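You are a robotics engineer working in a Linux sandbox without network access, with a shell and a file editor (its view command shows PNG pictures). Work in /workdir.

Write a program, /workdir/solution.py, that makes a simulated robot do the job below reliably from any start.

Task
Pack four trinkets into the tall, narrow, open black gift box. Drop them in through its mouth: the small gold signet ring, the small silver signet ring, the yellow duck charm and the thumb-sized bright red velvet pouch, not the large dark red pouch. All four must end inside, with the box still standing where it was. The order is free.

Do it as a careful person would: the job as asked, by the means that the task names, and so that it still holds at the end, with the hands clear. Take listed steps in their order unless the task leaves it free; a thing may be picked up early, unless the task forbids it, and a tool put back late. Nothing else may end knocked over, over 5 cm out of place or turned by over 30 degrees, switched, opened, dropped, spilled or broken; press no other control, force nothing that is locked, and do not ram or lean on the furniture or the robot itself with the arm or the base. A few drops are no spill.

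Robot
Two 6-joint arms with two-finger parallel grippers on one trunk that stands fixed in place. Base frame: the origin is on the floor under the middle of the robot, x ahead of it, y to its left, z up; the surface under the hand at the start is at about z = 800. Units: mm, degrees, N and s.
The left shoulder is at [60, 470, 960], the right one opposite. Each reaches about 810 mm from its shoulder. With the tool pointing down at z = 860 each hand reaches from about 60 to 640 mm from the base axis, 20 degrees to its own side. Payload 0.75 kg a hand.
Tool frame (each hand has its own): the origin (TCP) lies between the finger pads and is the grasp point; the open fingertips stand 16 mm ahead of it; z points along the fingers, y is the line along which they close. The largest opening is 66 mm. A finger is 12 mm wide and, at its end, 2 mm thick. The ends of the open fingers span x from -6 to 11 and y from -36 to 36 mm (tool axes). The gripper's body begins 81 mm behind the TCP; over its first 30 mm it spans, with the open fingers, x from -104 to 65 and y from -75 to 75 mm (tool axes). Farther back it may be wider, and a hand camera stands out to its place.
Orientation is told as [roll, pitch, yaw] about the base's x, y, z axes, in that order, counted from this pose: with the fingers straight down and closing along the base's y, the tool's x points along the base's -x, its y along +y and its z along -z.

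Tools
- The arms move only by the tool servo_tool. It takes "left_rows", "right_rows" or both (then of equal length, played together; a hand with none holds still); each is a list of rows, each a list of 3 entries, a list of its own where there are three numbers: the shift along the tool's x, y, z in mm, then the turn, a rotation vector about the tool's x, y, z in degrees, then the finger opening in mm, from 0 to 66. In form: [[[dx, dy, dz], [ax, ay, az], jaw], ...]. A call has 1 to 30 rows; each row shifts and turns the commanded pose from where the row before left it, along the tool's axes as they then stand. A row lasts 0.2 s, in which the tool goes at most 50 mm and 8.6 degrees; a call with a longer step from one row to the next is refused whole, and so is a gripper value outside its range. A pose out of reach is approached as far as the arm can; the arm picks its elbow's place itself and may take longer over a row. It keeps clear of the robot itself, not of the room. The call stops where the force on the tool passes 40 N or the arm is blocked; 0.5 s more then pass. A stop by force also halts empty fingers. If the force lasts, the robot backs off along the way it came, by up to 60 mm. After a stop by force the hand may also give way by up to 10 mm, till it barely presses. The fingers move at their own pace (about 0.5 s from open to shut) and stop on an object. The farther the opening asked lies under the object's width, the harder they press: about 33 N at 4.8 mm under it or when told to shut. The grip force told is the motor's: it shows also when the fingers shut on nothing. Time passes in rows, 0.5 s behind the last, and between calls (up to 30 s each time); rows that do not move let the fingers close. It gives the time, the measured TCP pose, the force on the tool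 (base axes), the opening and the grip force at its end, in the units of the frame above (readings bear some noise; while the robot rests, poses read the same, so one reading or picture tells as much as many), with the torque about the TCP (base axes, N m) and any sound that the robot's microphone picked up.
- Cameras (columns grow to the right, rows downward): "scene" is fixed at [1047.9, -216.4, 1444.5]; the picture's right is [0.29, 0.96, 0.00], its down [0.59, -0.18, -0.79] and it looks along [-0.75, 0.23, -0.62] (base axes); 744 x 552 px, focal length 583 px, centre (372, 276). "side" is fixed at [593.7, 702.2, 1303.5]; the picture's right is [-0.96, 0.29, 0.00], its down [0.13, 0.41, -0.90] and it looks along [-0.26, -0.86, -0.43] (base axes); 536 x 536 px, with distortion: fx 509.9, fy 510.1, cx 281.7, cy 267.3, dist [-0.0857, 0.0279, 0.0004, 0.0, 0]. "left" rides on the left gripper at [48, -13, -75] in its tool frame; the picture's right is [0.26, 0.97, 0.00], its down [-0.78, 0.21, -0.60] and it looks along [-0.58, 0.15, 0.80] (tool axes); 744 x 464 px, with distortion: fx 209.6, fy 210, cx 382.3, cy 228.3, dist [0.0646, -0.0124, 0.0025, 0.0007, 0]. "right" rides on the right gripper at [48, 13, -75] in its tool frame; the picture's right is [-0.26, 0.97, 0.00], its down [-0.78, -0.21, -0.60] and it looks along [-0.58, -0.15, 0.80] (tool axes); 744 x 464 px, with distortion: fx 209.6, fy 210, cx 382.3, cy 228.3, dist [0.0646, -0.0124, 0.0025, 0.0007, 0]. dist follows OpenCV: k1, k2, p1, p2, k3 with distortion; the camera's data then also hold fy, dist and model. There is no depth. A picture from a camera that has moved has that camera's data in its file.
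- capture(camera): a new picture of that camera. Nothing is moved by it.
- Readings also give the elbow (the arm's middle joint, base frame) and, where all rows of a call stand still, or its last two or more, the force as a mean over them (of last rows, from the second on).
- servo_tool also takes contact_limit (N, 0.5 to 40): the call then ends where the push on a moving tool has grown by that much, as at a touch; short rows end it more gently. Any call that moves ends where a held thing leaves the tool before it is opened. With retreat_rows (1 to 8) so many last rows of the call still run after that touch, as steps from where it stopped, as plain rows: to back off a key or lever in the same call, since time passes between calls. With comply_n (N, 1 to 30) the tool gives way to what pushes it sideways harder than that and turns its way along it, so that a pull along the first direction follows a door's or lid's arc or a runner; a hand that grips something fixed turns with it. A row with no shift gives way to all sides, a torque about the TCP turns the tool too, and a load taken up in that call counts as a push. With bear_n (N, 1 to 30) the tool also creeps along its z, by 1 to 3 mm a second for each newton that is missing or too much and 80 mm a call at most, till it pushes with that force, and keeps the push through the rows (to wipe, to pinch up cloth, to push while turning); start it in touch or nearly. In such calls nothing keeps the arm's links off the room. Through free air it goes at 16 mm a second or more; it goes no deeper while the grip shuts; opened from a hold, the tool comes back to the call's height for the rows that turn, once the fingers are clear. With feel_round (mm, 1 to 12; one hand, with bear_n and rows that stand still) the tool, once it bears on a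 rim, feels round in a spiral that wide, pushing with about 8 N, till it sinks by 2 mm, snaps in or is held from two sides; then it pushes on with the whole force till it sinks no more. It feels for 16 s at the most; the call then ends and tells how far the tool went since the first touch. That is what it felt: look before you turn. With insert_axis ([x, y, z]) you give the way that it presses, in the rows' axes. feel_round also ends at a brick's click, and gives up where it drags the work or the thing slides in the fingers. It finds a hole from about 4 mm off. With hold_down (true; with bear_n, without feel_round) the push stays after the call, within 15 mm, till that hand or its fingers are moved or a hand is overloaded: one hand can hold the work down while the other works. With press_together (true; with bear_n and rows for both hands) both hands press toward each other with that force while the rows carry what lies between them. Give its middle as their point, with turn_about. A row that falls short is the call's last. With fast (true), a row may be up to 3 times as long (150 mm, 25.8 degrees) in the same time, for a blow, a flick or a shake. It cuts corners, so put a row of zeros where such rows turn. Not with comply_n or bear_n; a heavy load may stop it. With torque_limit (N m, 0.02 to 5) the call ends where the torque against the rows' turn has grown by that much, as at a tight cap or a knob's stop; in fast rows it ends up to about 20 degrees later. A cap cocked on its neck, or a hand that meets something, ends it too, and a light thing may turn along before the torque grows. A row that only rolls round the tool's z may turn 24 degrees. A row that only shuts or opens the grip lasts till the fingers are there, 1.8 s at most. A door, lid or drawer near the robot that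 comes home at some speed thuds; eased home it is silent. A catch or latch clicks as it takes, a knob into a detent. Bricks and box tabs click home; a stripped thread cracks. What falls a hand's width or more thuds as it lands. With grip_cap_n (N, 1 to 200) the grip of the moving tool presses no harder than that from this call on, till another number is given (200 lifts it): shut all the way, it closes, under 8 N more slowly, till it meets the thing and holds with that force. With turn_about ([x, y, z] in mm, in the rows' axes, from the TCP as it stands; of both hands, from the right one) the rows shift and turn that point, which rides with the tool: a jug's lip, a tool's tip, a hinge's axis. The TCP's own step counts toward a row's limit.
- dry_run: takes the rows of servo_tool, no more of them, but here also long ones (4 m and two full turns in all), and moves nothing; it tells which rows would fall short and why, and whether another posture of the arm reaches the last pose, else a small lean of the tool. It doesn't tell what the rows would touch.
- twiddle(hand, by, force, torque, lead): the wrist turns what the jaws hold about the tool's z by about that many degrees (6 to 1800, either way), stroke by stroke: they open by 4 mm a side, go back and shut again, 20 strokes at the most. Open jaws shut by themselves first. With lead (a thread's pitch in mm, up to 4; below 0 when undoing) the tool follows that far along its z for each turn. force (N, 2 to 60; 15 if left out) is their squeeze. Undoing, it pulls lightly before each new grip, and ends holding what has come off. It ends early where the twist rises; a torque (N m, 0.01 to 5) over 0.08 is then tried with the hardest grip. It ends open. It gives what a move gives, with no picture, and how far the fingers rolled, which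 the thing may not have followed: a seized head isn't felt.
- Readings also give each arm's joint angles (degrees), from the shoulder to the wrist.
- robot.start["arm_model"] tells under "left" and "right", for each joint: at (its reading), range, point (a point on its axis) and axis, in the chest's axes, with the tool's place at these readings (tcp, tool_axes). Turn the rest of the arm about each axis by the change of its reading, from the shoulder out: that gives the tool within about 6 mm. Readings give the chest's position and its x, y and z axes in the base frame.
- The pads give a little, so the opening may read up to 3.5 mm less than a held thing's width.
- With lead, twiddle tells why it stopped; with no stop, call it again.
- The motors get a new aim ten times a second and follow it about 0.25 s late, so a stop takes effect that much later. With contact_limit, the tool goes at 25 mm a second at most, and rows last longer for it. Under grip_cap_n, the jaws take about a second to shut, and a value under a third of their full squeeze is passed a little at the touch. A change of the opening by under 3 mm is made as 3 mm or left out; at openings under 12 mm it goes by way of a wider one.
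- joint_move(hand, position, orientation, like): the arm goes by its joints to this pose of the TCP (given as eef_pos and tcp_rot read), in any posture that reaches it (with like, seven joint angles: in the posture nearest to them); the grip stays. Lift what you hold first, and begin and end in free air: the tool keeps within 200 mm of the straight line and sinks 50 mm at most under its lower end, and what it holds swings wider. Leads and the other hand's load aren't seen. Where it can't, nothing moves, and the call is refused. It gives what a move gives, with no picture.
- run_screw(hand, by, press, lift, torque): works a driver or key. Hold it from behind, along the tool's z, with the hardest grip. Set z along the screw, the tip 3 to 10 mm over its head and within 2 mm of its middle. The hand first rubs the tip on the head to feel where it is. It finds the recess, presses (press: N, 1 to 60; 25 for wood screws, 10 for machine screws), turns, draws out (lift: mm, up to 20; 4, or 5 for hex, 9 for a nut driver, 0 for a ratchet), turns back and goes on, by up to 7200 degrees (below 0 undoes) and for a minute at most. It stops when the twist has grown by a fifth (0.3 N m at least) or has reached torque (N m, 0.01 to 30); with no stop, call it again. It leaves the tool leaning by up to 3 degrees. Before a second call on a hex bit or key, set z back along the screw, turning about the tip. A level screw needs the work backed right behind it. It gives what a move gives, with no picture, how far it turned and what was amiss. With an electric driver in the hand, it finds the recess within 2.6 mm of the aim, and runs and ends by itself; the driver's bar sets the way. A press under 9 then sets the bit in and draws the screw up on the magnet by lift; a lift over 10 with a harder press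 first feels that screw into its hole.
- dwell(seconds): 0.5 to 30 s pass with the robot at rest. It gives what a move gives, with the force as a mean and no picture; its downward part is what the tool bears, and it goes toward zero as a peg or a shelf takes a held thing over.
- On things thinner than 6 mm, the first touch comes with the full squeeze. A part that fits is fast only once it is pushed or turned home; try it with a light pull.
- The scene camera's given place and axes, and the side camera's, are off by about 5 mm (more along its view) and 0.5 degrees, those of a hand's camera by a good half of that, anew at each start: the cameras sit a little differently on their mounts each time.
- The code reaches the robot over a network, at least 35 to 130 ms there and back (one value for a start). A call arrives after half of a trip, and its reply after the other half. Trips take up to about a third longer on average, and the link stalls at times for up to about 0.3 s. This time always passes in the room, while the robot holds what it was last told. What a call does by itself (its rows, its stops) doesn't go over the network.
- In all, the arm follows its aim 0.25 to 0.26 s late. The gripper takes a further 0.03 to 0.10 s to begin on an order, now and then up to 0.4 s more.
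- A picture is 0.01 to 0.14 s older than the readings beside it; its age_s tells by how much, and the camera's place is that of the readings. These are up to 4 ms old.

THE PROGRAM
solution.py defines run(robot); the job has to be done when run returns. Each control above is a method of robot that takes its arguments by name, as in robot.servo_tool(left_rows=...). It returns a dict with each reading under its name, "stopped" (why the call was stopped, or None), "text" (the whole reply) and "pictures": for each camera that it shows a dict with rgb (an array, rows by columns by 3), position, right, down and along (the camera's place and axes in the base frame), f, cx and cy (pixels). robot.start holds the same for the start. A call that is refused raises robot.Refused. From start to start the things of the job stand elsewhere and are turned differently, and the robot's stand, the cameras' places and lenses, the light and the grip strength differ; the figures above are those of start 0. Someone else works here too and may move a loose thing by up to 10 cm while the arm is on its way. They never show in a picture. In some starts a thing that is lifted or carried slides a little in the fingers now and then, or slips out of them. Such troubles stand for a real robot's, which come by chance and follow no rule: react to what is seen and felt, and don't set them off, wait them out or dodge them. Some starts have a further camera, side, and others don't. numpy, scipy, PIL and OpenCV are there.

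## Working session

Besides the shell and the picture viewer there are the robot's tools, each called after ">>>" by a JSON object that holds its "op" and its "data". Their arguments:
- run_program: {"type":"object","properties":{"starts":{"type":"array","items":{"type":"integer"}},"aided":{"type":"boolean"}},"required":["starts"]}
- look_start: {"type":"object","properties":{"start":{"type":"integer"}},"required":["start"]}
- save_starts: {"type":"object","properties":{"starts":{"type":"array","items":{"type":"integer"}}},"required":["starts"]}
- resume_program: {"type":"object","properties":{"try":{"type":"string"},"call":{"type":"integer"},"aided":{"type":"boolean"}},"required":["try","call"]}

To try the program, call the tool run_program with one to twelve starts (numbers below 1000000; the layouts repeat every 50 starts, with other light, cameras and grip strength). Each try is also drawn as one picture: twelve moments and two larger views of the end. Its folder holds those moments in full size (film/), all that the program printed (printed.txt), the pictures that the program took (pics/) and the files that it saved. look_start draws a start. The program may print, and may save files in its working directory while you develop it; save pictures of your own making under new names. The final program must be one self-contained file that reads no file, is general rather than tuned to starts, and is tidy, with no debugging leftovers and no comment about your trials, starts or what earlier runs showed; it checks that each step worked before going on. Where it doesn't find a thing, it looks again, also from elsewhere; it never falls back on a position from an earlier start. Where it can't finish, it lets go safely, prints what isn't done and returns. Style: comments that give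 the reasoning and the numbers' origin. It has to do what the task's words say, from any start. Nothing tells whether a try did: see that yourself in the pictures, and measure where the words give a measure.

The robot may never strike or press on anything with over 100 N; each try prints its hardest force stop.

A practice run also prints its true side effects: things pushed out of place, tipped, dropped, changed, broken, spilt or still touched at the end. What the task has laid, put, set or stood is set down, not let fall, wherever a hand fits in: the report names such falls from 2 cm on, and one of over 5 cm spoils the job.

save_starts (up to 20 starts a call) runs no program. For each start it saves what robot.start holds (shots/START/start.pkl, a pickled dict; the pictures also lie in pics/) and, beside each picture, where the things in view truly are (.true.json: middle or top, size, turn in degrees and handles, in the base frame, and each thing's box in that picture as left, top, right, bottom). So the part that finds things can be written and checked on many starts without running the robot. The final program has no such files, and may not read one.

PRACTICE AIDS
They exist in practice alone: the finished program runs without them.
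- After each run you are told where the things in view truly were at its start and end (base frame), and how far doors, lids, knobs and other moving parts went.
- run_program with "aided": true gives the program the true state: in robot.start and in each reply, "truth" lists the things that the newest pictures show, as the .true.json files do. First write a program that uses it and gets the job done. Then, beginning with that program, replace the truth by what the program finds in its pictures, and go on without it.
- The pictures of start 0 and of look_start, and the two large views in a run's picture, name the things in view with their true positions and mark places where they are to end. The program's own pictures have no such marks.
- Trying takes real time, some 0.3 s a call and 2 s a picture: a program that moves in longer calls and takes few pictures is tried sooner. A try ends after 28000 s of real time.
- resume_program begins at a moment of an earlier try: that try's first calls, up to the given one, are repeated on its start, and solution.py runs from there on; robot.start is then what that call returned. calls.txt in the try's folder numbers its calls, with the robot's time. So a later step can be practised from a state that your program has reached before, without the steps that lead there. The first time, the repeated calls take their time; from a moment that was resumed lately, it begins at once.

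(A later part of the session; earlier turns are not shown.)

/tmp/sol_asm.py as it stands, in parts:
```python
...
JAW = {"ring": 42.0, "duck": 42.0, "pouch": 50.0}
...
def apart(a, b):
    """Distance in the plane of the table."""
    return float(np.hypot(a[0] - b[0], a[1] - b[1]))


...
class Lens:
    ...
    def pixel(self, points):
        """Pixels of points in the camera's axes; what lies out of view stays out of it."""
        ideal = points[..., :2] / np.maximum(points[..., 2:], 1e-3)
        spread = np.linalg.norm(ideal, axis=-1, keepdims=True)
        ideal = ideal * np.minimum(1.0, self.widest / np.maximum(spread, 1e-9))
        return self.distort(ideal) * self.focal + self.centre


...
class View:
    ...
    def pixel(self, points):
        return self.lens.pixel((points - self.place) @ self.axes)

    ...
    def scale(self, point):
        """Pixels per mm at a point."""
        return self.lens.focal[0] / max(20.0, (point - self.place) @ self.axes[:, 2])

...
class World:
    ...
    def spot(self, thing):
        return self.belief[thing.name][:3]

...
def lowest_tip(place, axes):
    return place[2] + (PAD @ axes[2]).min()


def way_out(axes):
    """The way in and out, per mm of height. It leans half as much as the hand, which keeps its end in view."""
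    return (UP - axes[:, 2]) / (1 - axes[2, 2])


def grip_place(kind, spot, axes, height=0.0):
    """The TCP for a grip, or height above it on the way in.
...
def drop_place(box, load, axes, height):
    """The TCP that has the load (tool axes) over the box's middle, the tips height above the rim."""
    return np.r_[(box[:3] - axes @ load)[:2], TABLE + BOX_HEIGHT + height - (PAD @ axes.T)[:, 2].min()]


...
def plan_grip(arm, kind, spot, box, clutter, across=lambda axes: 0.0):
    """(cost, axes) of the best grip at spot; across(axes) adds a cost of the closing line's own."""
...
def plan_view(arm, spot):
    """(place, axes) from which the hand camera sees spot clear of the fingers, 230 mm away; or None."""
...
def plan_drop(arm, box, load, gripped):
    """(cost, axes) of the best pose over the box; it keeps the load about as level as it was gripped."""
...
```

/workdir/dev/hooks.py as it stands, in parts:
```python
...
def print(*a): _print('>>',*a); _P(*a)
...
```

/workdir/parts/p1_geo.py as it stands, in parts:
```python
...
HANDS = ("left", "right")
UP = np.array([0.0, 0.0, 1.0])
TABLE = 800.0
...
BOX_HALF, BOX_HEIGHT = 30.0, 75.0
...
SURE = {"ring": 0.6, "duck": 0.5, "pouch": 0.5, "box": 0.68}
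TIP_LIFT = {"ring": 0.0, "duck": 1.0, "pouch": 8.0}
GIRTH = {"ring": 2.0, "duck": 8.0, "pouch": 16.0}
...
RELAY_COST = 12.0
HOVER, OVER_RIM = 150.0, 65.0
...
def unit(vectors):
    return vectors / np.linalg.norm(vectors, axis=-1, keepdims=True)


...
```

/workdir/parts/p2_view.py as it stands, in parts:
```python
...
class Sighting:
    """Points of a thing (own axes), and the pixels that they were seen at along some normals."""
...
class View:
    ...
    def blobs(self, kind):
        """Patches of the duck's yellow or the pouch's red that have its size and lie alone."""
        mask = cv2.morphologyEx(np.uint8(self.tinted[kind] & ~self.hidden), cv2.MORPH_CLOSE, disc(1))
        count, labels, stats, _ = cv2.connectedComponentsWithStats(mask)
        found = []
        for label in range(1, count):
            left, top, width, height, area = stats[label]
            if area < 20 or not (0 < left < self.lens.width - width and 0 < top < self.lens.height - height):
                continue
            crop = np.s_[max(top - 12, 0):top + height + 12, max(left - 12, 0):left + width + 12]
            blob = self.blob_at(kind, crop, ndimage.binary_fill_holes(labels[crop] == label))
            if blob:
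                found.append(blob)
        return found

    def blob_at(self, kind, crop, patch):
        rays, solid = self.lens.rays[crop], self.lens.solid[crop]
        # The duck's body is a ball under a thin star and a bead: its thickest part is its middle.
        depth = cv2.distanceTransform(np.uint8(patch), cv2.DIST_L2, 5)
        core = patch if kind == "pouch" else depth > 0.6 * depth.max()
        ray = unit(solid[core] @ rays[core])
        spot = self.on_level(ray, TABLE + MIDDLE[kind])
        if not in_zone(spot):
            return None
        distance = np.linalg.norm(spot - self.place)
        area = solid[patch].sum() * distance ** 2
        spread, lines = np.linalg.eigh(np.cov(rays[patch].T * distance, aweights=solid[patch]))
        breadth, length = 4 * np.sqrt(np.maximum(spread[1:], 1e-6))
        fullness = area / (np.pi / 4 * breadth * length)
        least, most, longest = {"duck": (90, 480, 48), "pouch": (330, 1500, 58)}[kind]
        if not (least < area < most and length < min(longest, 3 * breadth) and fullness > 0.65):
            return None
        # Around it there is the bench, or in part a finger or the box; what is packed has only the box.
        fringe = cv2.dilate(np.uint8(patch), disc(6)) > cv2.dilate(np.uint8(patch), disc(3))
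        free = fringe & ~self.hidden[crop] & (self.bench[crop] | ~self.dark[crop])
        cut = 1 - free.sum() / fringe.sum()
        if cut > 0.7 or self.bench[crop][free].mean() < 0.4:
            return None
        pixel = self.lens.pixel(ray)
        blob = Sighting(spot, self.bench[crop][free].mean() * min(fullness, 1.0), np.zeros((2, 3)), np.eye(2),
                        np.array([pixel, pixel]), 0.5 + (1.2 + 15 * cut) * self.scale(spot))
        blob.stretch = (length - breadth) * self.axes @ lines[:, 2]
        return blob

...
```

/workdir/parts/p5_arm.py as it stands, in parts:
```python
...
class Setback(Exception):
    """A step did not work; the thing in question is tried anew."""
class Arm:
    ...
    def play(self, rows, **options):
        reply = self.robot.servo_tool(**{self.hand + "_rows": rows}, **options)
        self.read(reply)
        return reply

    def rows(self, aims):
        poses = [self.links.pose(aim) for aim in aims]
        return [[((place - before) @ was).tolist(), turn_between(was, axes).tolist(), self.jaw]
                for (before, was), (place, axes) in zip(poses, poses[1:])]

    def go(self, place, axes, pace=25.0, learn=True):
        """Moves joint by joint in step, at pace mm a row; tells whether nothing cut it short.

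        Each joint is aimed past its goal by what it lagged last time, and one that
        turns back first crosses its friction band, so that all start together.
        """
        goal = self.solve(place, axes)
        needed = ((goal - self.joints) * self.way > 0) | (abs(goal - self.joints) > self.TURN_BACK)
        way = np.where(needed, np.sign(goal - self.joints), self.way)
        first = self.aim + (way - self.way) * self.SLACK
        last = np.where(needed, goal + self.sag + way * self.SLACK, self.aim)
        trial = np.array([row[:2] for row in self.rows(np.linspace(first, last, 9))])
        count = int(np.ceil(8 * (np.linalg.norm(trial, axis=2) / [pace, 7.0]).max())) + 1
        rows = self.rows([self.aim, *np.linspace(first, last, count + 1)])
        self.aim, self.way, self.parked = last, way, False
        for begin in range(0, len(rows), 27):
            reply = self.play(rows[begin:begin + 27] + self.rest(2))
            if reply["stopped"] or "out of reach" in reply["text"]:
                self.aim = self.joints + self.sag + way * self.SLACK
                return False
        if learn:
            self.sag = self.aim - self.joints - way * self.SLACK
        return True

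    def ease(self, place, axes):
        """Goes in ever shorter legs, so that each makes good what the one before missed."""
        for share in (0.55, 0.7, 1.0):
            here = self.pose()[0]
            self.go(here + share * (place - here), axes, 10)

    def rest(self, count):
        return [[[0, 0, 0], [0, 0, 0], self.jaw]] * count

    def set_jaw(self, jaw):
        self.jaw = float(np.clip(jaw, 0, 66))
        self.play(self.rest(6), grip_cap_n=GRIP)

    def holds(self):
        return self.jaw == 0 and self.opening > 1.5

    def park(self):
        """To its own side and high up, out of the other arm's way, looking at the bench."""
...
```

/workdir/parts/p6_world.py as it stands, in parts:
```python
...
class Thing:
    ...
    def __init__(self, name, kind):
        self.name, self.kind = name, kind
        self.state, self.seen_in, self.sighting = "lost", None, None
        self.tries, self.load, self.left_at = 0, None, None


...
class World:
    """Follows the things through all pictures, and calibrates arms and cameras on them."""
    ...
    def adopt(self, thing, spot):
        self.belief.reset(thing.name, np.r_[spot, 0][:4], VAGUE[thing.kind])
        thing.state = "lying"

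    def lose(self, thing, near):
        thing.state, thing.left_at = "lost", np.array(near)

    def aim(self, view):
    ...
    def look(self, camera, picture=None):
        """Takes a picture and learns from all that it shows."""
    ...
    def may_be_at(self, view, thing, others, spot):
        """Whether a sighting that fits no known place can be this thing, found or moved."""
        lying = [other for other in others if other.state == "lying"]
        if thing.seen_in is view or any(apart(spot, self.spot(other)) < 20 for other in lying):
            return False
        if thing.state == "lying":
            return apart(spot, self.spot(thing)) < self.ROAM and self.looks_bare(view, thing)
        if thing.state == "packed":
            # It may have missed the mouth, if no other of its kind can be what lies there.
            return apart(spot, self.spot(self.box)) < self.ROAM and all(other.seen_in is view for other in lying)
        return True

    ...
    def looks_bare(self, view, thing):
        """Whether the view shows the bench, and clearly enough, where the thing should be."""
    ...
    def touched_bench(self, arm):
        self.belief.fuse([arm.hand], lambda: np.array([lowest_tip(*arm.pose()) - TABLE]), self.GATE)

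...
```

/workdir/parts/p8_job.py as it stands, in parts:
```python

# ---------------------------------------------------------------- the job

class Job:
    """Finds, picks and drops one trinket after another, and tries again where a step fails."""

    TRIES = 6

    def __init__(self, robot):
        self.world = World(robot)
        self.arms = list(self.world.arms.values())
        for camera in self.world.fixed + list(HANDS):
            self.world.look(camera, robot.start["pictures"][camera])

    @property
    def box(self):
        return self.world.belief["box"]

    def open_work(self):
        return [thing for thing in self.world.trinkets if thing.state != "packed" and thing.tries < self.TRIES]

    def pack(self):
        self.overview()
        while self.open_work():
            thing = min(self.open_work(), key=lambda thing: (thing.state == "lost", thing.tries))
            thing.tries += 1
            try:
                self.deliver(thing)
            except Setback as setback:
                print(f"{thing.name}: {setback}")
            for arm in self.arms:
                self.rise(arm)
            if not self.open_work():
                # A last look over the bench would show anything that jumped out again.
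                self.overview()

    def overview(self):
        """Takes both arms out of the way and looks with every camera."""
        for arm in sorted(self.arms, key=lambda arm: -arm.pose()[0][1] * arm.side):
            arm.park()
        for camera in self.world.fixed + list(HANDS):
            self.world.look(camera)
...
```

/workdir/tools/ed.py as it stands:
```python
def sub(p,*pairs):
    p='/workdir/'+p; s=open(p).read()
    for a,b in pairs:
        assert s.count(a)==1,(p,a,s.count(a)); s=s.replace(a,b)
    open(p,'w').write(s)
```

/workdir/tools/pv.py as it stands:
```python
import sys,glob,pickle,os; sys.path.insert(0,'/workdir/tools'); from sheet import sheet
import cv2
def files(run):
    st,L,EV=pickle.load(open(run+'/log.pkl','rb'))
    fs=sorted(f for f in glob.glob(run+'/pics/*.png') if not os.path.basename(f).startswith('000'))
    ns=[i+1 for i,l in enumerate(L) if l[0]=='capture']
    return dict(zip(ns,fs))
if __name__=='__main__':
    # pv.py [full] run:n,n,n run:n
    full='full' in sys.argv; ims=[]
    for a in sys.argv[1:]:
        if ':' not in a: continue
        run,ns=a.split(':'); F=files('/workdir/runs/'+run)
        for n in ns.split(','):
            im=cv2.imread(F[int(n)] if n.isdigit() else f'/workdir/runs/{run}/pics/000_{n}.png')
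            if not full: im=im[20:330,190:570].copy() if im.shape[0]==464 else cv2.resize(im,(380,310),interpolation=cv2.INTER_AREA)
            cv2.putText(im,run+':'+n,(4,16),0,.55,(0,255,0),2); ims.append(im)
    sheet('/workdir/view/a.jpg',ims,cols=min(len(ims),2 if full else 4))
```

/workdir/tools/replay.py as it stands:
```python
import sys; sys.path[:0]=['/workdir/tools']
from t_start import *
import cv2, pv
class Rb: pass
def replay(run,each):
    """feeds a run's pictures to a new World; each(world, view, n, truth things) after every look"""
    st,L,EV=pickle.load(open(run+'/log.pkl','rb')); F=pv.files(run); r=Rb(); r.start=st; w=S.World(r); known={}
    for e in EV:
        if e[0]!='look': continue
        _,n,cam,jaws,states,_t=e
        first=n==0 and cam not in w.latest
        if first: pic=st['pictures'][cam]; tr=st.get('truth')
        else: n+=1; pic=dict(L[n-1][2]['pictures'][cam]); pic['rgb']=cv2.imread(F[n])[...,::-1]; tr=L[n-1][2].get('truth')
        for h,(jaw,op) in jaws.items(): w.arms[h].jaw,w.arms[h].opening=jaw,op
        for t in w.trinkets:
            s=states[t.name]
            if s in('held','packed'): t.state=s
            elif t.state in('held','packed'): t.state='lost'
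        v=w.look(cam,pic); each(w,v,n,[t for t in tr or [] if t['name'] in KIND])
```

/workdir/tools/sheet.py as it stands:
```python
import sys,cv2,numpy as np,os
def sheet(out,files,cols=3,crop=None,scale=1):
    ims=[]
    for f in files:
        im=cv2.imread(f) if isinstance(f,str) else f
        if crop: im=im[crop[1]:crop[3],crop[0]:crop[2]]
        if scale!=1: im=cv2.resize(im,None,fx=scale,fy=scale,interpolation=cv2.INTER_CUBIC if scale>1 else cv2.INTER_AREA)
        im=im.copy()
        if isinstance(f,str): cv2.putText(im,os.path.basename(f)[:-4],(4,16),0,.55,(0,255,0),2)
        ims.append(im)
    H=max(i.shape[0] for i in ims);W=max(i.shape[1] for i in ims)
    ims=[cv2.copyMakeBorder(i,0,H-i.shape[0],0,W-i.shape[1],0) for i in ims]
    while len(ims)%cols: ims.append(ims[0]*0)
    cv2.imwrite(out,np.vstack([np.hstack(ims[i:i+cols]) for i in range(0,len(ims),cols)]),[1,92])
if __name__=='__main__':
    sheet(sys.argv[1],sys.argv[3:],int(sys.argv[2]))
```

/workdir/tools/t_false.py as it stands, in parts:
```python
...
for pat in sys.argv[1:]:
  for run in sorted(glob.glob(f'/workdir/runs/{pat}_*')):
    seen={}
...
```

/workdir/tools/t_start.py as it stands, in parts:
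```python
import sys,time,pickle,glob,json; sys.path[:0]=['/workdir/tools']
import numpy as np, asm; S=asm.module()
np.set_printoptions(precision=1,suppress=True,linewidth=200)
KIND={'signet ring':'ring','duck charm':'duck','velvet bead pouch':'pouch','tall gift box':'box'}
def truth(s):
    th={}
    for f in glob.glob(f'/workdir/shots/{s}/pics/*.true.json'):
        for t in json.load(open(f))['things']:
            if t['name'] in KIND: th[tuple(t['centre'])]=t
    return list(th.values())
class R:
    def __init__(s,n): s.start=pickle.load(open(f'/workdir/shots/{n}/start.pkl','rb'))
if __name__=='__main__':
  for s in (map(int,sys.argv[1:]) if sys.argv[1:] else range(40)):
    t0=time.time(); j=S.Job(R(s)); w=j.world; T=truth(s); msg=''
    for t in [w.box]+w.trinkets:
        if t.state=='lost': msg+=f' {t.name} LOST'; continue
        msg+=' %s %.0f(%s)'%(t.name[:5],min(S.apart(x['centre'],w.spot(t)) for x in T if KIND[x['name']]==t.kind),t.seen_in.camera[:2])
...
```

View /workdir/view/a.jpg

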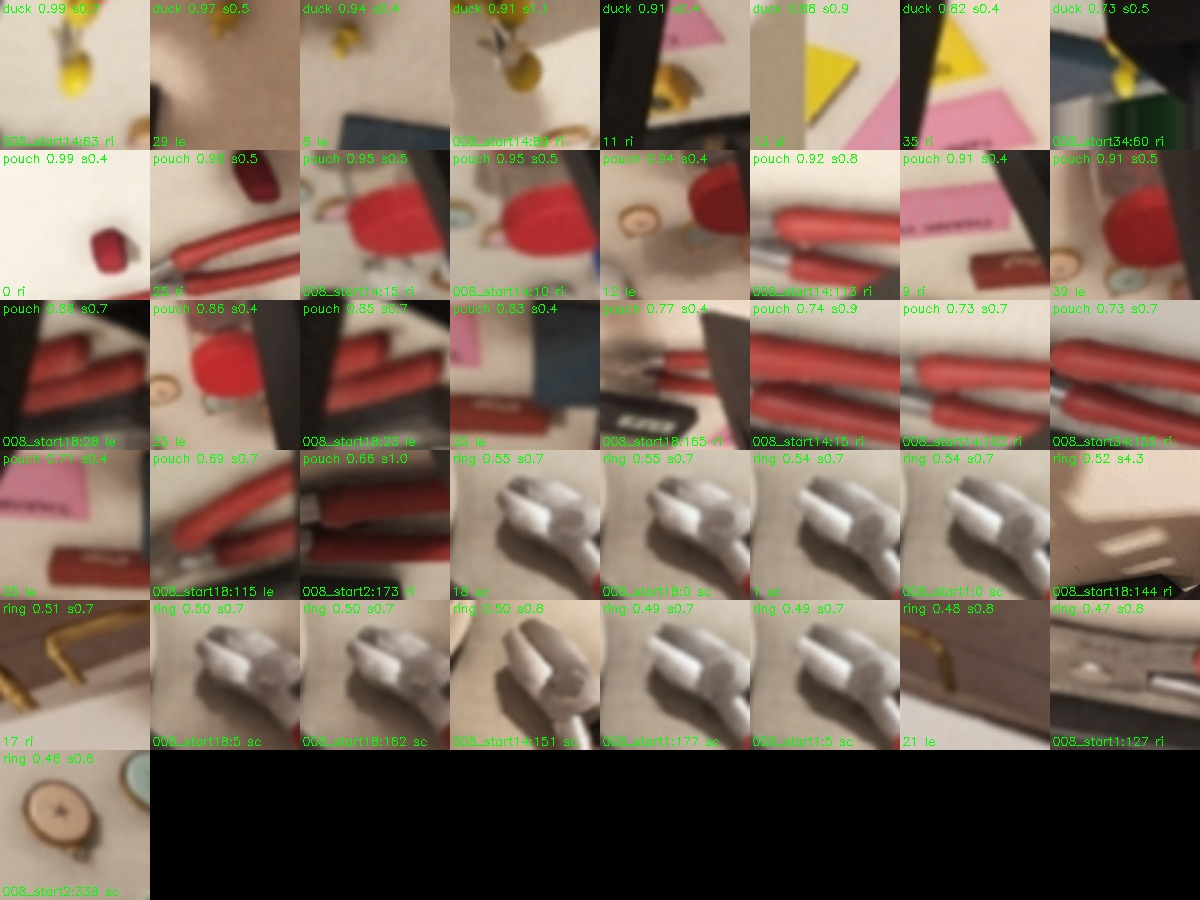

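```bash
cd /workdir && cat > tools/t_appr.py <<'EOF'
"""merit of the wanted thing in the near views of its own arm"""
import sys; sys.path[:0]=['/workdir/tools']
from replay import *
import replay as RP
S=RP.S; kind=sys.argv[1]; CROPS=[]
for pat in sys.argv[2:]:
  for run in sorted(glob.glob(f'/workdir/runs/{pat}_*')):
    out=[]
    def each(w,v,n,T):
        if v.camera not in S.HANDS or w.arms[v.camera].jaw!=S.JAW[kind]: return
        for t in w.trinkets:
            if t.kind==kind and t.state=='lying':
                h=S.lowest_tip(v.tcp,v.tool)-800
                if S.apart(S.grip_place(kind,w.spot(t),v.tool,h),v.tcp)<25:
                    out.append(f'{n}:h{h:.0f} '+(f'{t.sighting.merit:.2f}' if t.seen_in is v else '--'))
                    if t.seen_in is not v or t.sighting.merit<0.5:
                        p=w.spot(t); px=v.pixel(p); r=int(max(24,30*v.scale(p))); g=lambda a:cv2.resize(cv2.getRectSubPix(a,(2*r,2*r),(float(px[0]),float(px[1]))),(150,150),interpolation=cv2.INTER_CUBIC)
                        im=g(np.uint8(np.clip(v.rgb-1,0,255))[...,::-1].copy()); cv2.putText(im,f'{run[14:]}:{n} h{h:.0f}',(2,145),0,.4,(0,255,0),1); CROPS.append(im)
                        if kind!='ring': CROPS.append(g(np.uint8(np.dstack([v.bench*120,v.tinted[kind]*255,v.hidden*120]))))
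    replay(run,each); print(run[14:],' '.join(out))
from sheet import sheet
if CROPS: sheet('/workdir/view/a.jpg',CROPS[:48],cols=8)
EOF
python3 tools/t_appr.py duck 008
```

```text
008_start1 64:h136 0.82 69:h94 0.77 73:h43 0.96 77:h10 0.90 82:h5 0.89
008_start10 
008_start14 80:h149 0.91 85:h101 0.87 89:h50 0.87 93:h16 0.88 98:h3 0.83
008_start18 85:h138 0.82 90:h104 0.78 94:h56 0.77 98:h19 0.73 103:h5 0.74
008_start2 73:h150 0.68 78:h102 0.69 82:h49 0.67 86:h16 0.98 91:h3 0.99
008_start34 85:h134 0.72 90:h97 0.70 94:h51 0.72 98:h15 0.93 103:h3 0.92
```

View /workdir/view/a.jpg

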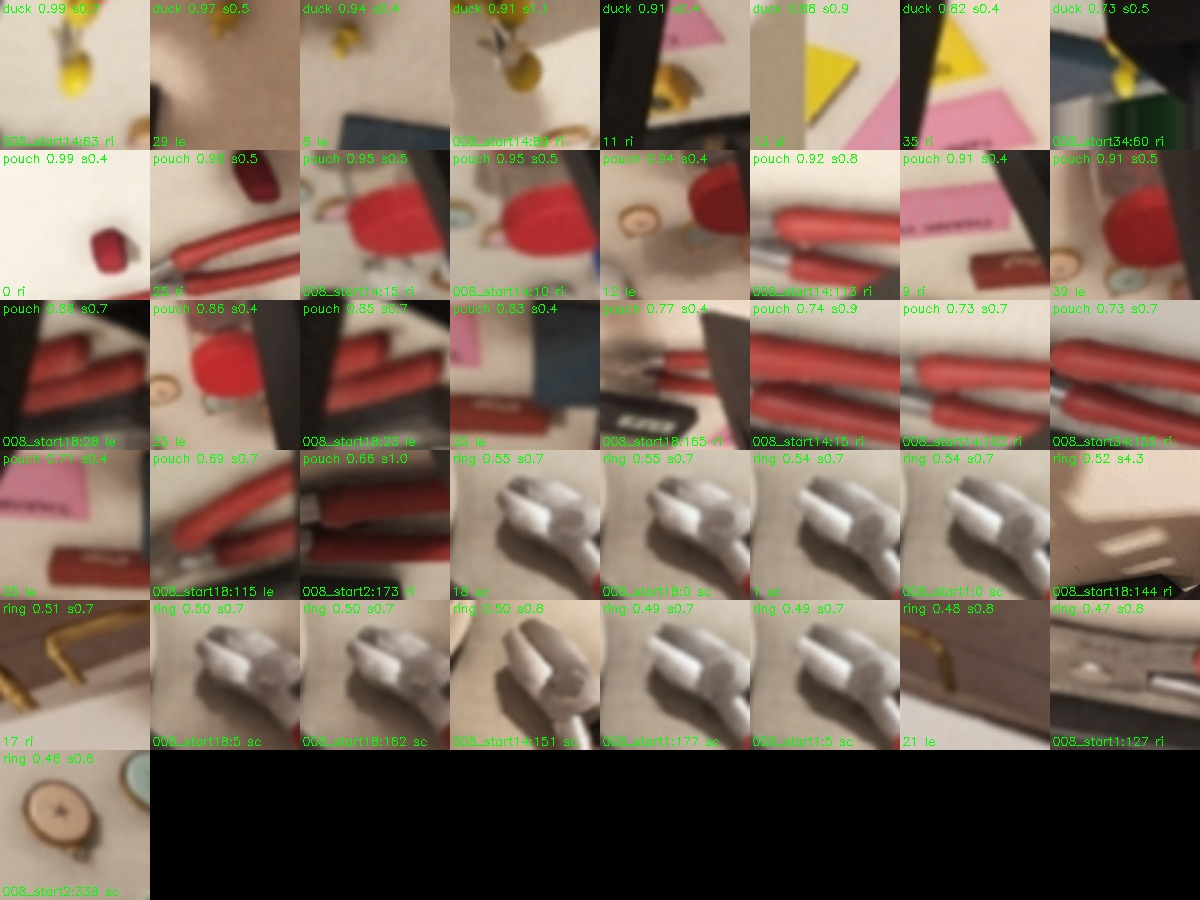

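```bash
cd /workdir && rm view/a.jpg; python3 tools/t_appr.py duck 007; python3 tools/t_appr.py pouch 008; python3 tools/t_appr.py ring 008; ls view/a.jpg; python3 tools/pv.py 008_start2:73,78,82,86 008_start14:80,85,89,93
```

```text
008_start1 101:h139 0.99 106:h101 0.99 110:h52 0.99 114:h20 0.99 119:h4 0.98
008_start10 
008_start14 115:h161 0.99 120:h105 0.99 124:h58 0.99 128:h20 0.99 133:h7 0.99
008_start18 122:h137 0.99 127:h108 0.99 131:h59 0.99 135:h26 0.98 139:h18 0.98 144:h6 0.98
008_start2 110:h141 0.99 115:h106 0.99 119:h57 0.99 123:h22 0.99 128:h7 0.99 164:h138 0.99 169:h105 0.99 173:h59 0.99 177:h21 0.99 182:h6 0.99 251:h140 0.99 256:h107 0.99 260:h59 0.99 264:h26 0.99 268:h20 0.99 273:h8 0.99 303:h157 0.99 308:h109 0.99 312:h61 0.99 316:h23 0.99 321:h6 0.99
008_start34 122:h141 0.99 127:h104 0.99 131:h54 0.99 135:h25 0.99 140:h5 --
008_start1 10:h138 1.00 15:h89 1.00 19:h46 1.00 23:h8 0.86 33:h1 0.73 136:h149 1.00 141:h95 1.00 145:h45 1.00 149:h8 0.85 159:h0 0.86
008_start10 
008_start14 10:h136 0.99 15:h101 1.00 19:h51 0.95 23:h13 0.92 28:h2 0.79 45:h157 1.00 50:h98 0.99 54:h52 0.97 58:h15 0.93 63:h3 0.93
008_start18 15:h102 1.00 19:h53 0.95 23:h16 0.74 28:h3 -- 47:h142 1.00 52:h101 0.96 56:h48 0.96 60:h12 0.96 66:h-0 0.92
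008_start2 10:h135 1.00 15:h104 1.00 19:h49 -- 23:h15 -- 28:h2 -- 33:h151 1.00 38:h100 1.00 42:h50 0.94 46:h14 0.72 56:h3 -- 214:h134 1.00 219:h102 1.00 223:h48 1.00 227:h12 0.86 232:h2 0.67
008_start34 10:h142 1.00 15:h101 1.00 19:h50 1.00 23:h13 0.80 28:h1 0.58 47:h139 1.00 52:h99 0.95 56:h50 0.96 60:h14 0.88 66:h0 0.82
view/a.jpgTraceback (most recent call last):
  File "/workdir/tools/t_appr.py", line 20, in <module>
    replay(run,each); print(run[14:],' '.join(out))
    ~~~~~~^^^^^^^^^^
  File "/workdir/tools/replay.py", line 7, in replay
    st,L,EV=pickle.load(open(run+'/log.pkl','rb')); F=pv.files(run); r=Rb(); r.start=st; w=S.World(r); known={}
    ^^^^^^^
ValueError: not enough values to unpack (expected 3, got 2)
```

View /workdir/view/a.jpg

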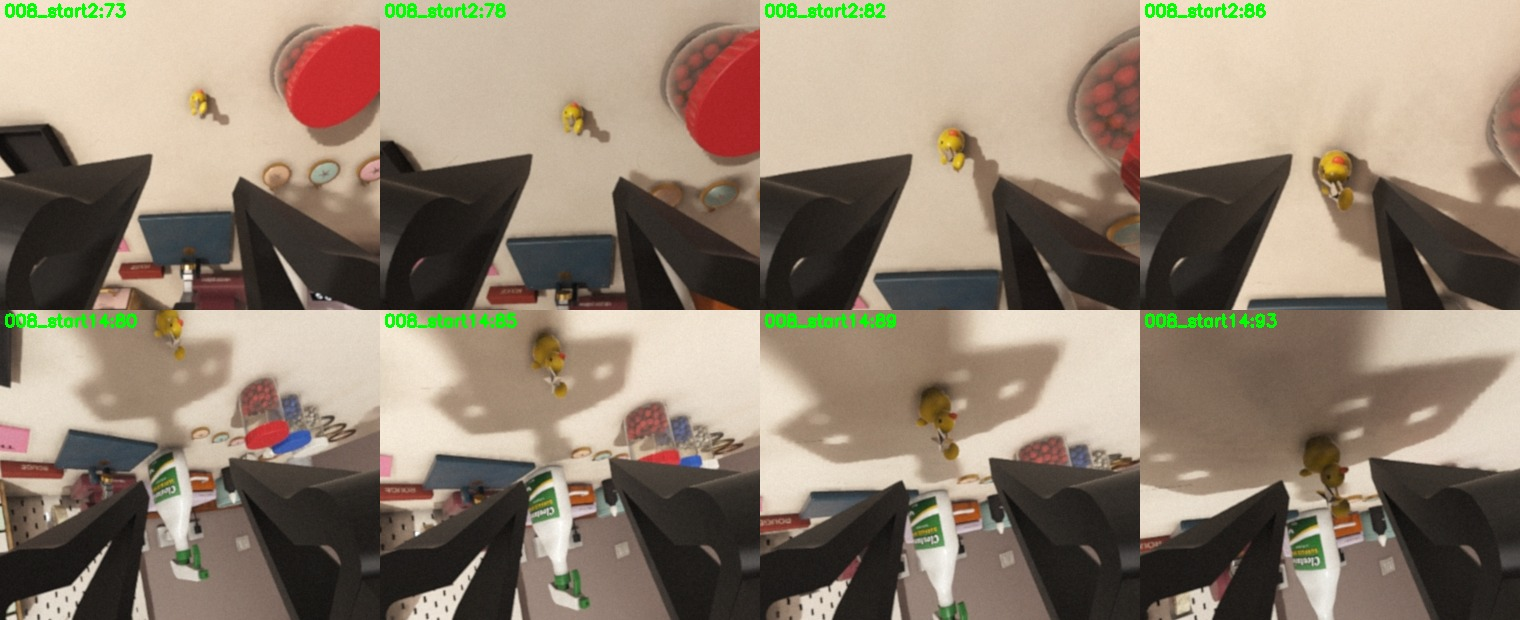

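```bash
cd /workdir && python3 - <<'EOF'
import sys; sys.path.insert(0,'tools')
from ed import sub
sub('parts/p2_view.py',
('''        count, labels, stats, _ = cv2.connectedComponentsWithStats(mask)
        found = []
        for label in range(1, count):
            left, top, width, height, area = stats[label]
            if area < 20 or not (0 < left < self.lens.width - width and 0 < top < self.lens.height - height):
                continue
''','''        _, labels, stats, middles = cv2.connectedComponentsWithStats(mask)
        found = []
        for label in 1 + np.argsort(-stats[1:, 4]):
            left, top, width, height, area = stats[label]
            if area < 20 or not (0 < left < self.lens.width - width and 0 < top < self.lens.height - height):
                continue
            # A lesser patch close to a found one is a part of it, like the bead on the duck.
            if any(apart(middles[label], blob.pixels[0]) < 35 * self.scale(blob.spot) for blob in found):
                continue
'''),
('''        least, most, longest = {"duck": (90, 480, 48), "pouch": (330, 1500, 58)}[kind]
        if not (least < area < most and length < min(longest, 3 * breadth) and fullness > 0.65):
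''','''        least, most, longest = {"duck": (80, 480, 48), "pouch": (330, 1500, 58)}[kind]
        if not (least < area < most and length < min(longest, 3 * breadth) and fullness > 0.45):
'''),
('''        blob = Sighting(spot, self.bench[crop][free].mean() * min(fullness, 1.0), np.zeros((2, 3)), np.eye(2),
                        np.array([pixel, pixel]), 0.5 + (1.2 + 15 * cut) * self.scale(spot))
''','''        # From above, the star cuts into the duck's patch; the pouch's is always full.
        merit = self.bench[crop][free].mean() * (min(fullness / 0.8, 1.0) if kind == "duck" else fullness ** 3)
        if self.hidden[crop][fringe].any():
            merit = min(merit, DOUBTFUL)
        blob = Sighting(spot, merit, np.zeros((2, 3)), np.eye(2), np.array([pixel, pixel]),
                        0.5 + (1.2 + 15 * cut) * self.scale(spot))
'''))
sub('parts/p1_geo.py',('TIP_LIFT = ','DOUBTFUL = 0.3\nTIP_LIFT = '))
sub('parts/p6_world.py',
('''        self.tries, self.load, self.left_at = 0, None, None
''','''        self.tries, self.left_at = 0, None
        # While it is held: by which arm, with what axes it was gripped, and its place in tool axes.
        self.arm = self.gripped = self.load = None
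'''),
('''        if thing.seen_in is view or any(apart(spot, self.spot(other)) < 20 for other in lying):
            return False
''','''        if thing.seen_in is view or any(apart(spot, self.spot(other)) < 20 for other in lying):
            return False
        # From afar or at under 20 degrees to the bench, size and place are too vague to go by.
        if view.scale(spot[:3]) < 0.5 or unit(view.place - spot[:3])[2] < 0.34:
            return False
'''))
sub('parts/p5_arm.py',
('''        """Moves joint by joint in step, at pace mm a row; tells whether nothing cut it short.
''','''        """Moves all joints in step, the tool by pace mm a row.
'''),
('''        self.aim, self.way, self.parked = last, way, False
        for begin in range(0, len(rows), 27):
            reply = self.play(rows[begin:begin + 27] + self.rest(2))
            if reply["stopped"] or "out of reach" in reply["text"]:
                self.aim = self.joints + self.sag + way * self.SLACK
                return False
        if learn:
            self.sag = self.aim - self.joints - way * self.SLACK
        return True
''','''        for begin in range(0, len(rows), 27):
            reply = self.play(rows[begin:begin + 27] + self.rest(2))
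            self.way, self.parked = way, False
            if reply["stopped"] or "out of reach" in reply["text"]:
                # Standing still lets fingers that have lost their load shut.
                self.play(self.rest(6))
                self.aim = self.joints + self.sag + way * self.SLACK
                raise Setback(f"the {self.hand} arm stopped short: {reply['stopped'] or 'out of reach'}")
        self.aim = last
        if learn:
            self.sag = self.aim - self.joints - way * self.SLACK
'''))
open('parts/p8_job.py','w').write('''

# ---------------------------------------------------------------- the job

class Job:
    """Finds, picks and drops one trinket after another, and tries again where a step fails."""

    TRIES = 10

    def __init__(self, robot):
        self.robot, self.world = robot, World(robot)
        self.arms = list(self.world.arms.values())
        for camera in self.world.fixed + list(HANDS):
            self.world.look(camera, robot.start["pictures"][camera])

    @property
    def box(self):
        return self.world.belief["box"]

    def other(self, arm):
        return next(each for each in self.arms if each is not arm)

    def open_work(self):
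        return [thing for thing in self.world.trinkets if thing.state != "packed" and thing.tries < self.TRIES]

    def pack(self):
        self.attempt(self.overview)
        while self.open_work():
            # What is in a hand comes first, what is lost last.
            thing = min(self.open_work(), key=lambda each: (each.state != "held", each.state == "lost", each.tries))
            thing.tries += 1
            self.attempt(self.deliver, thing)
            if thing.state == "held":
                self.attempt(self.check_hold, thing)
            for arm in self.arms:
                self.attempt(self.rise, arm)
            if thing.state == "held" and thing.tries >= self.TRIES:
                self.attempt(self.set_down, thing, thing.left_at, thing.gripped)
                self.attempt(self.rise, thing.arm)
            if not self.open_work():
                # This clears the hands away, and would show anything that has missed the mouth.
                self.attempt(self.overview)

    def attempt(self, step, *arguments):
        try:
            step(*arguments)
        except (Setback, self.robot.Refused, np.linalg.LinAlgError) as setback:
            print(f"Setback: {setback}")

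    def overview(self):
        """Takes both arms out of the way and looks with every camera."""
        for arm in sorted(self.arms, key=lambda arm: -arm.pose()[0][1] * arm.side):
            arm.park()
        for camera in self.world.fixed + list(HANDS):
            self.world.look(camera)

    def rise(self, arm):
        """Back up the way in, to the height at which the hand passes over everything near."""
        place, axes = arm.pose()
        missing = TABLE + HOVER - lowest_tip(place, axes)
        if missing > 25:
            arm.go(place + way_out(axes) * missing, axes, 15)
        if not arm.holds():
            arm.jaw = 66.0

    def search(self, thing):
        """Looks for a lost thing from afar, then with a hand camera over one place after another."""
        world = self.world
        self.overview()
        places = [np.array([x, y, TABLE]) for x in (290, 450, 600) for y in (-280, -95, 95, 280)]
        if thing.left_at is not None:
            places = sorted(places + [thing.left_at], key=lambda place: apart(place, thing.left_at))
        for place in places:
            if thing.state != "lost":
                return
            arm = min(self.arms, key=lambda arm: apart(arm.links.shoulder, place))
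            pose = plan_view(arm, place)
            if pose:
                self.other(arm).park()
                arm.go(*pose)
                world.look(arm.hand)
        if thing.state != "lost":
            return
        if thing.over_mouth:
            print(f"The {thing.name} slipped out over the box and is not on the bench, so it counts as inside.")
            thing.state = "packed"
            return
        # What was ruled out from near gets another chance; a search in vain counts as several tries.
        world.phantoms.clear()
        thing.tries += 3
        raise Setback(f"the {thing.name} is nowhere to be seen")

    def deliver(self, thing):
        for wanted in (self.world.box, thing):
            if wanted.state == "lost":
                self.search(wanted)
        if thing.state == "lying":
            self.pick(thing)
        if thing.state == "held":
            self.rise(thing.arm)
            self.check_hold(thing)
            self.other(thing.arm).park()
            direct, relayed = self.ways_to_box(thing.arm, thing.load, thing.gripped)
            if direct <= relayed:
                self.drop(thing)
            else:
                self.set_down(thing, *self.relay_spot(thing))

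    def ways_to_box(self, arm, load, gripped):
        """The costs of the drop by this arm, and by way of the bench and the other arm."""
        return (plan_drop(arm, self.box, load, gripped)[0],
                plan_drop(self.other(arm), self.box, load, gripped)[0] + RELAY_COST)

    def choose(self, thing):
        """(arm, grip axes) of the easiest way to bring the thing into the box."""
        spot = self.world.spot(thing)
        clutter = self.world.clutter(spot, self.world.latest.values())
        ways = []
        for arm in self.arms:
            cost, axes = plan_grip(arm, thing.kind, spot, self.box, clutter)
            if axes is not None:
                load = (spot - grip_place(thing.kind, spot, axes)) @ axes
                ways.append((cost + min(self.ways_to_box(arm, load, axes)), arm, axes))
        if not ways:
            self.world.lose(thing, spot)
            raise Setback(f"no arm can grip the {thing.name} where it lies")
        return min(ways, key=lambda way: way[0])[1:]

    def descend(self, arm, target, axes, stations, check):
        """Down a line, target(height), with check(height) at each station; goes on only when in line."""
        for height, leeway in stations:
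            for _ in range(4):
                arm.ease(target(height), axes)
                check(height)
                place = arm.pose()[0]
                above = place[2] - target(0)[2]
                if apart(place, target(above)) < leeway and above < height + 2 * leeway:
                    break
            else:
                raise Setback(f"the {arm.hand} hand does not get in line")

    def pick(self, thing):
        """Ends with the thing in the fingers, still on the bench."""
        world, kind = self.world, thing.kind
        arm, axes = self.choose(thing)
        views, spot, merits = list(world.latest.values()), world.spot(thing), [0.0]

        def target(height):
            return grip_place(kind, world.spot(thing), axes, height)

        def check(height):
            views.append(world.look(arm.hand))
            if apart(world.spot(thing), spot) > 10 + height / 4:
                raise Setback(f"the {thing.name} has been moved")
            if thing.seen_in is views[-1]:
                merits.append(thing.sighting.merit)
            elif height < HOVER and world.looks_bare(views[-1], thing):
                world.lose(thing, spot)
                raise Setback(f"the {thing.name} is gone from its place")
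            # The hand goes no lower over a look-alike, which might be as tall as a jar.
            if height < HOVER and max(merits) < 0.7 * SURE[kind]:
                world.lose(thing, spot)
                world.phantoms.append((kind, spot))
                raise Setback(f"from near, that is not the {thing.name}")

        self.other(arm).park()
        arm.jaw = JAW[kind]
        arm.go(target(HOVER), axes)
        check(HOVER)
        spot, stretch = world.spot(thing), thing.sighting.stretch
        # What has toppled is best gripped across its length.
        _, axes = plan_grip(arm, kind, spot, self.box, world.clutter(spot, views),
                            lambda axes: (stretch @ axes[:, 1] / 8) ** 2)
        if axes is None:
            raise Setback(f"no room to grip the {thing.name}")
        arm.go(target(HOVER - 20), axes)
        self.descend(arm, target, axes, ((100, 6), (50, 4)), check)
        for last in (False, False, True):
            self.descend(arm, target, axes, ((14, 2.5),), check)
            # A ring's band is only 4 mm high, so the fingertips go right down on the bench.
            self.sink(arm, target, axes, -10 if kind == "ring" else 0)
            check(0)
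            # Shutting centres the thing between the fingers, but not across their 9 mm width.
            if last or abs((arm.pose()[0] - target(0)) @ np.cross(axes[:, 1], UP)) < 3:
                break
            arm.go(target(25), axes, 10)
        arm.set_jaw(0)
        if not arm.holds():
            arm.set_jaw(JAW[kind])
            raise Setback(f"the fingers missed the {thing.name}")
        place, turned = arm.pose()
        thing.state, thing.arm, thing.gripped, thing.left_at = "held", arm, axes, world.spot(thing)
        thing.load = (thing.left_at - place) @ turned * [1, 0, 1]

    def sink(self, arm, target, axes, deepest):
        """Down to the height deepest in steps of 2.5 mm, or till the fingertips rest on the bench.

        They do when they stay 3 mm behind, a push of 2 to 5 N; where the bench is not
        expected yet it takes 6 mm, since a sticking joint lags too.
        """
        arm.go(target(8), axes, 5)
        tip = lowest_tip(*arm.pose())
        for height in np.arange(5.0, deepest - 1, -2.5):
            arm.go(target(height), axes, 5, learn=False)
            before, tip = tip, lowest_tip(*arm.pose())
            lag = tip - lowest_tip(target(height), axes)
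            if before - tip < 1 and lag > np.clip(tip - TABLE + 1, 3, 6):
                self.world.touched_bench(arm)
                return

    def check_hold(self, thing):
        if not thing.arm.holds():
            place = thing.arm.pose()[0]
            self.world.lose(thing, place)
            thing.over_mouth = apart(place, self.box) < 70 and place[2] > TABLE + BOX_HEIGHT
            raise Setback(f"the {thing.name} slipped out of the fingers")

    def drop(self, thing):
        world, arm = self.world, thing.arm
        _, axes = plan_drop(arm, self.box, thing.load, thing.gripped)
        if axes is None:
            raise Setback("the box is out of reach")
        box, views = self.box, []

        def target(height):
            return drop_place(self.box, thing.load, axes, height)

        def check(height):
            self.check_hold(thing)
            views.append(world.look(arm.hand))
            if apart(self.box, box) > 25:
                raise Setback("the box has been moved")
            if world.box.seen_in is not views[-1] and height < OVER_RIM:
                if world.looks_bare(views[-1], world.box) or not any(world.box.seen_in is view for view in views):
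                    world.lose(world.box, box[:3])
                    raise Setback("the box is not under the hand")

        arm.go(target(OVER_RIM), axes, 20)
        check(OVER_RIM)
        # The tips go 2 mm into the mouth; a leaning finger would meet the rim, so it stays higher.
        self.descend(arm, target, axes, ((25, 4), (8 * abs(axes[2, 0]) - 2, 4)), check)
        arm.set_jaw(arm.opening + 10)
        thing.state = "packed"
        arm.go(target(OVER_RIM), axes, 12)
        world.look(arm.hand)

    def relay_spot(self, thing):
        """(spot, axes) to stand the thing on bare bench, as upright as it was, for the other arm."""
        world, arm = self.world, thing.arm
        middle = np.array([420.0, 0.0, thing.left_at[2]])
        clutter = world.clutter(middle, world.latest.values(), spare=0)
        spots = [middle + [x, y, 0] for x in range(-140, 141, 20) for y in range(-140, 141, 20)]
        neighbours = [world.spot(each) for each in [world.box] + world.trinkets if each.state == "lying"]
        spots = [spot for spot in spots if all(apart(spot, near) > 100 for near in neighbours)
                 and clutter(spot[None] * [1, 1, 0] + (TABLE + 10) * UP)[0] > 45]
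        for spot in sorted(spots, key=lambda spot: apart(spot, middle))[:40]:
            cost, axes = plan_grip(arm, thing.kind, spot, self.box, clutter,
                                   lambda axes: 0 if np.allclose(axes[2], thing.gripped[2]) else np.inf)
            if cost + plan_grip(self.other(arm), thing.kind, spot, self.box, clutter)[0] < RELAY_COST:
                return spot, axes
        raise Setback(f"no free place to hand the {thing.name} over")

    def set_down(self, thing, spot, axes):
        arm = thing.arm

        def target(height):
            return grip_place(thing.kind, spot, axes, height)

        arm.go(target(HOVER), axes, 20)
        for height in (100, 50, 14):
            self.check_hold(thing)
            self.world.look(arm.hand)
            arm.ease(target(height), axes)
        self.sink(arm, target, axes, -2.5)
        arm.set_jaw(JAW[thing.kind])
        self.world.adopt(thing, spot)


def run(robot):
    job = Job(robot)
    job.pack()
    missing = [thing.name for thing in job.world.trinkets if thing.state != "packed"]
    print("Not in the box: " + ", ".join(missing) if missing else "All four trinkets are in the box.")
''')
sub('parts/p6_world.py',('self.tries, self.left_at = 0, None','self.tries, self.left_at, self.over_mouth = 0, None, False'),
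('''        thing.state, thing.left_at = "lost", np.array(near)
''','''        thing.state, thing.left_at, thing.over_mouth = "lost", np.array(near), False
'''))
EOF
python3 tools/t_start.py | cut -c1-80 | awk '{print}' | grep -E "LOST| [1-9][0-9]\(" ; python3 tools/t_false.py starts 008 | cut -c1-100; python3 tools/t_appr.py duck 008; python3 tools/t_appr.py pouch 008 | cut -c1-150; python3 tools/asm.py dev
```

```text
ring true 393 [0.59, 0.68, 0.87, 0.95] false 90
     (0.55, 18, 'scene', [679.0, -194.0], 0.7)
     (0.55, '008_start18:0', 'scene', [679.0, -194.0], 0.7)
     (0.54, 1, 'scene', [736.0, -245.0], 0.7)
     (0.54, '008_start1:0', 'scene', [736.0, -245.0], 0.7)
     (0.52, '008_start18:144', 'right', [536.0, -27.0], 4.3)
     (0.51, 17, 'right', [228.0, -377.0], 0.7)
     (0.5, '008_start14:151', 'scene', [738.0, -292.0], 0.8)
     (0.5, '008_start18:5', 'scene', [683.0, -191.0], 0.7)
duck true 200 [0.3, 0.82, 0.95, 0.98] false 7
     (1.0, 8, 'left', [719.0, 166.0], 0.4)
     (1.0, 13, 'side', [594.0, -374.0], 0.9)
     (1.0, 29, 'left', [619.0, 78.0], 0.5)
     (1.0, '008_start14:63', 'right', [636.0, 146.0], 0.7)
     (0.91, '008_start34:60', 'right', [703.0, 216.0], 0.5)
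     (0.3, 11, 'right', [699.0, -402.0], 0.4)
     (0.3, 35, 'right', [551.0, -371.0], 0.4)
pouch true 235 [0.3, 0.81, 0.95, 0.97] false 23
     (0.96, 0, 'right', [624.0, -188.0], 0.4)
     (0.96, 25, 'right', [667.0, -153.0], 0.5)
     (0.73, 35, 'left', [756.0, 156.0], 0.4)
     (0.63, '008_start18:28', 'left', [614.0, -29.0], 0.7)
     (0.61, '008_start18:23', 'left', [624.0, -37.0], 0.7)
     (0.49, 35, 'left', [762.0, 114.0], 0.4)
     (0.3, 9, 'right', [780.0, -33.0], 0.4)
     (0.3, 12, 'left', [608.0, 357.0], 0.4)
box true 638 [0.26, 0.31, 0.44, 0.62] false 61
     (0.57, 2, 'scene', [639.0, 47.0], 0.7)
     (0.57, 26, 'scene', [634.0, 35.0], 0.8)
     (0.57, '008_start2:0', 'scene', [639.0, 47.0], 0.7)
     (0.56, 2, 'scene', [640.0, 46.0], 0.7)
     (0.56, '008_start2:0', 'scene', [640.0, 46.0], 0.7)
     (0.54, 7, 'scene', [578.0, -55.0], 0.7)
     (0.51, 7, 'scene', [254.0, -193.0], 0.6)
     (0.51, 7, 'scene', [254.0, -193.0], 0.6)
008_start1 64:h136 0.94 69:h94 0.97 73:h43 0.99 77:h10 1.00 82:h5 0.98
008_start10 
008_start14 80:h149 1.00 85:h101 0.97 89:h50 0.97 93:h16 1.00 98:h3 0.30
008_start18 85:h138 1.00 90:h104 0.97 94:h56 0.96 98:h19 0.92 103:h5 0.92
008_start2 73:h150 0.85 78:h102 0.87 82:h49 0.84 86:h16 0.99 91:h3 0.99
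008_start34 85:h134 0.90 90:h97 0.87 94:h51 0.90 98:h15 0.98 103:h3 0.99
008_start1 101:h139 0.96 106:h101 0.97 110:h52 0.97 114:h20 0.97 119:h4 0.94
008_start10 
008_start14 115:h161 0.98 120:h105 0.98 124:h58 0.98 128:h20 0.97 133:h7 0.96
008_start18 122:h137 0.97 127:h108 0.97 131:h59 0.97 135:h26 0.95 139:h18 0.95 144:h6 0.93
008_start2 110:h141 0.97 115:h106 0.97 119:h57 0.97 123:h22 0.97 128:h7 0.96 164:h138 0.97 169:h105 0.97 173:h59 0.97 177:h21 0.97 182:h6 0.97 251:h14
008_start34 122:h141 0.97 127:h104 0.97 131:h54 0.97 135:h25 0.97 140:h5 --
```

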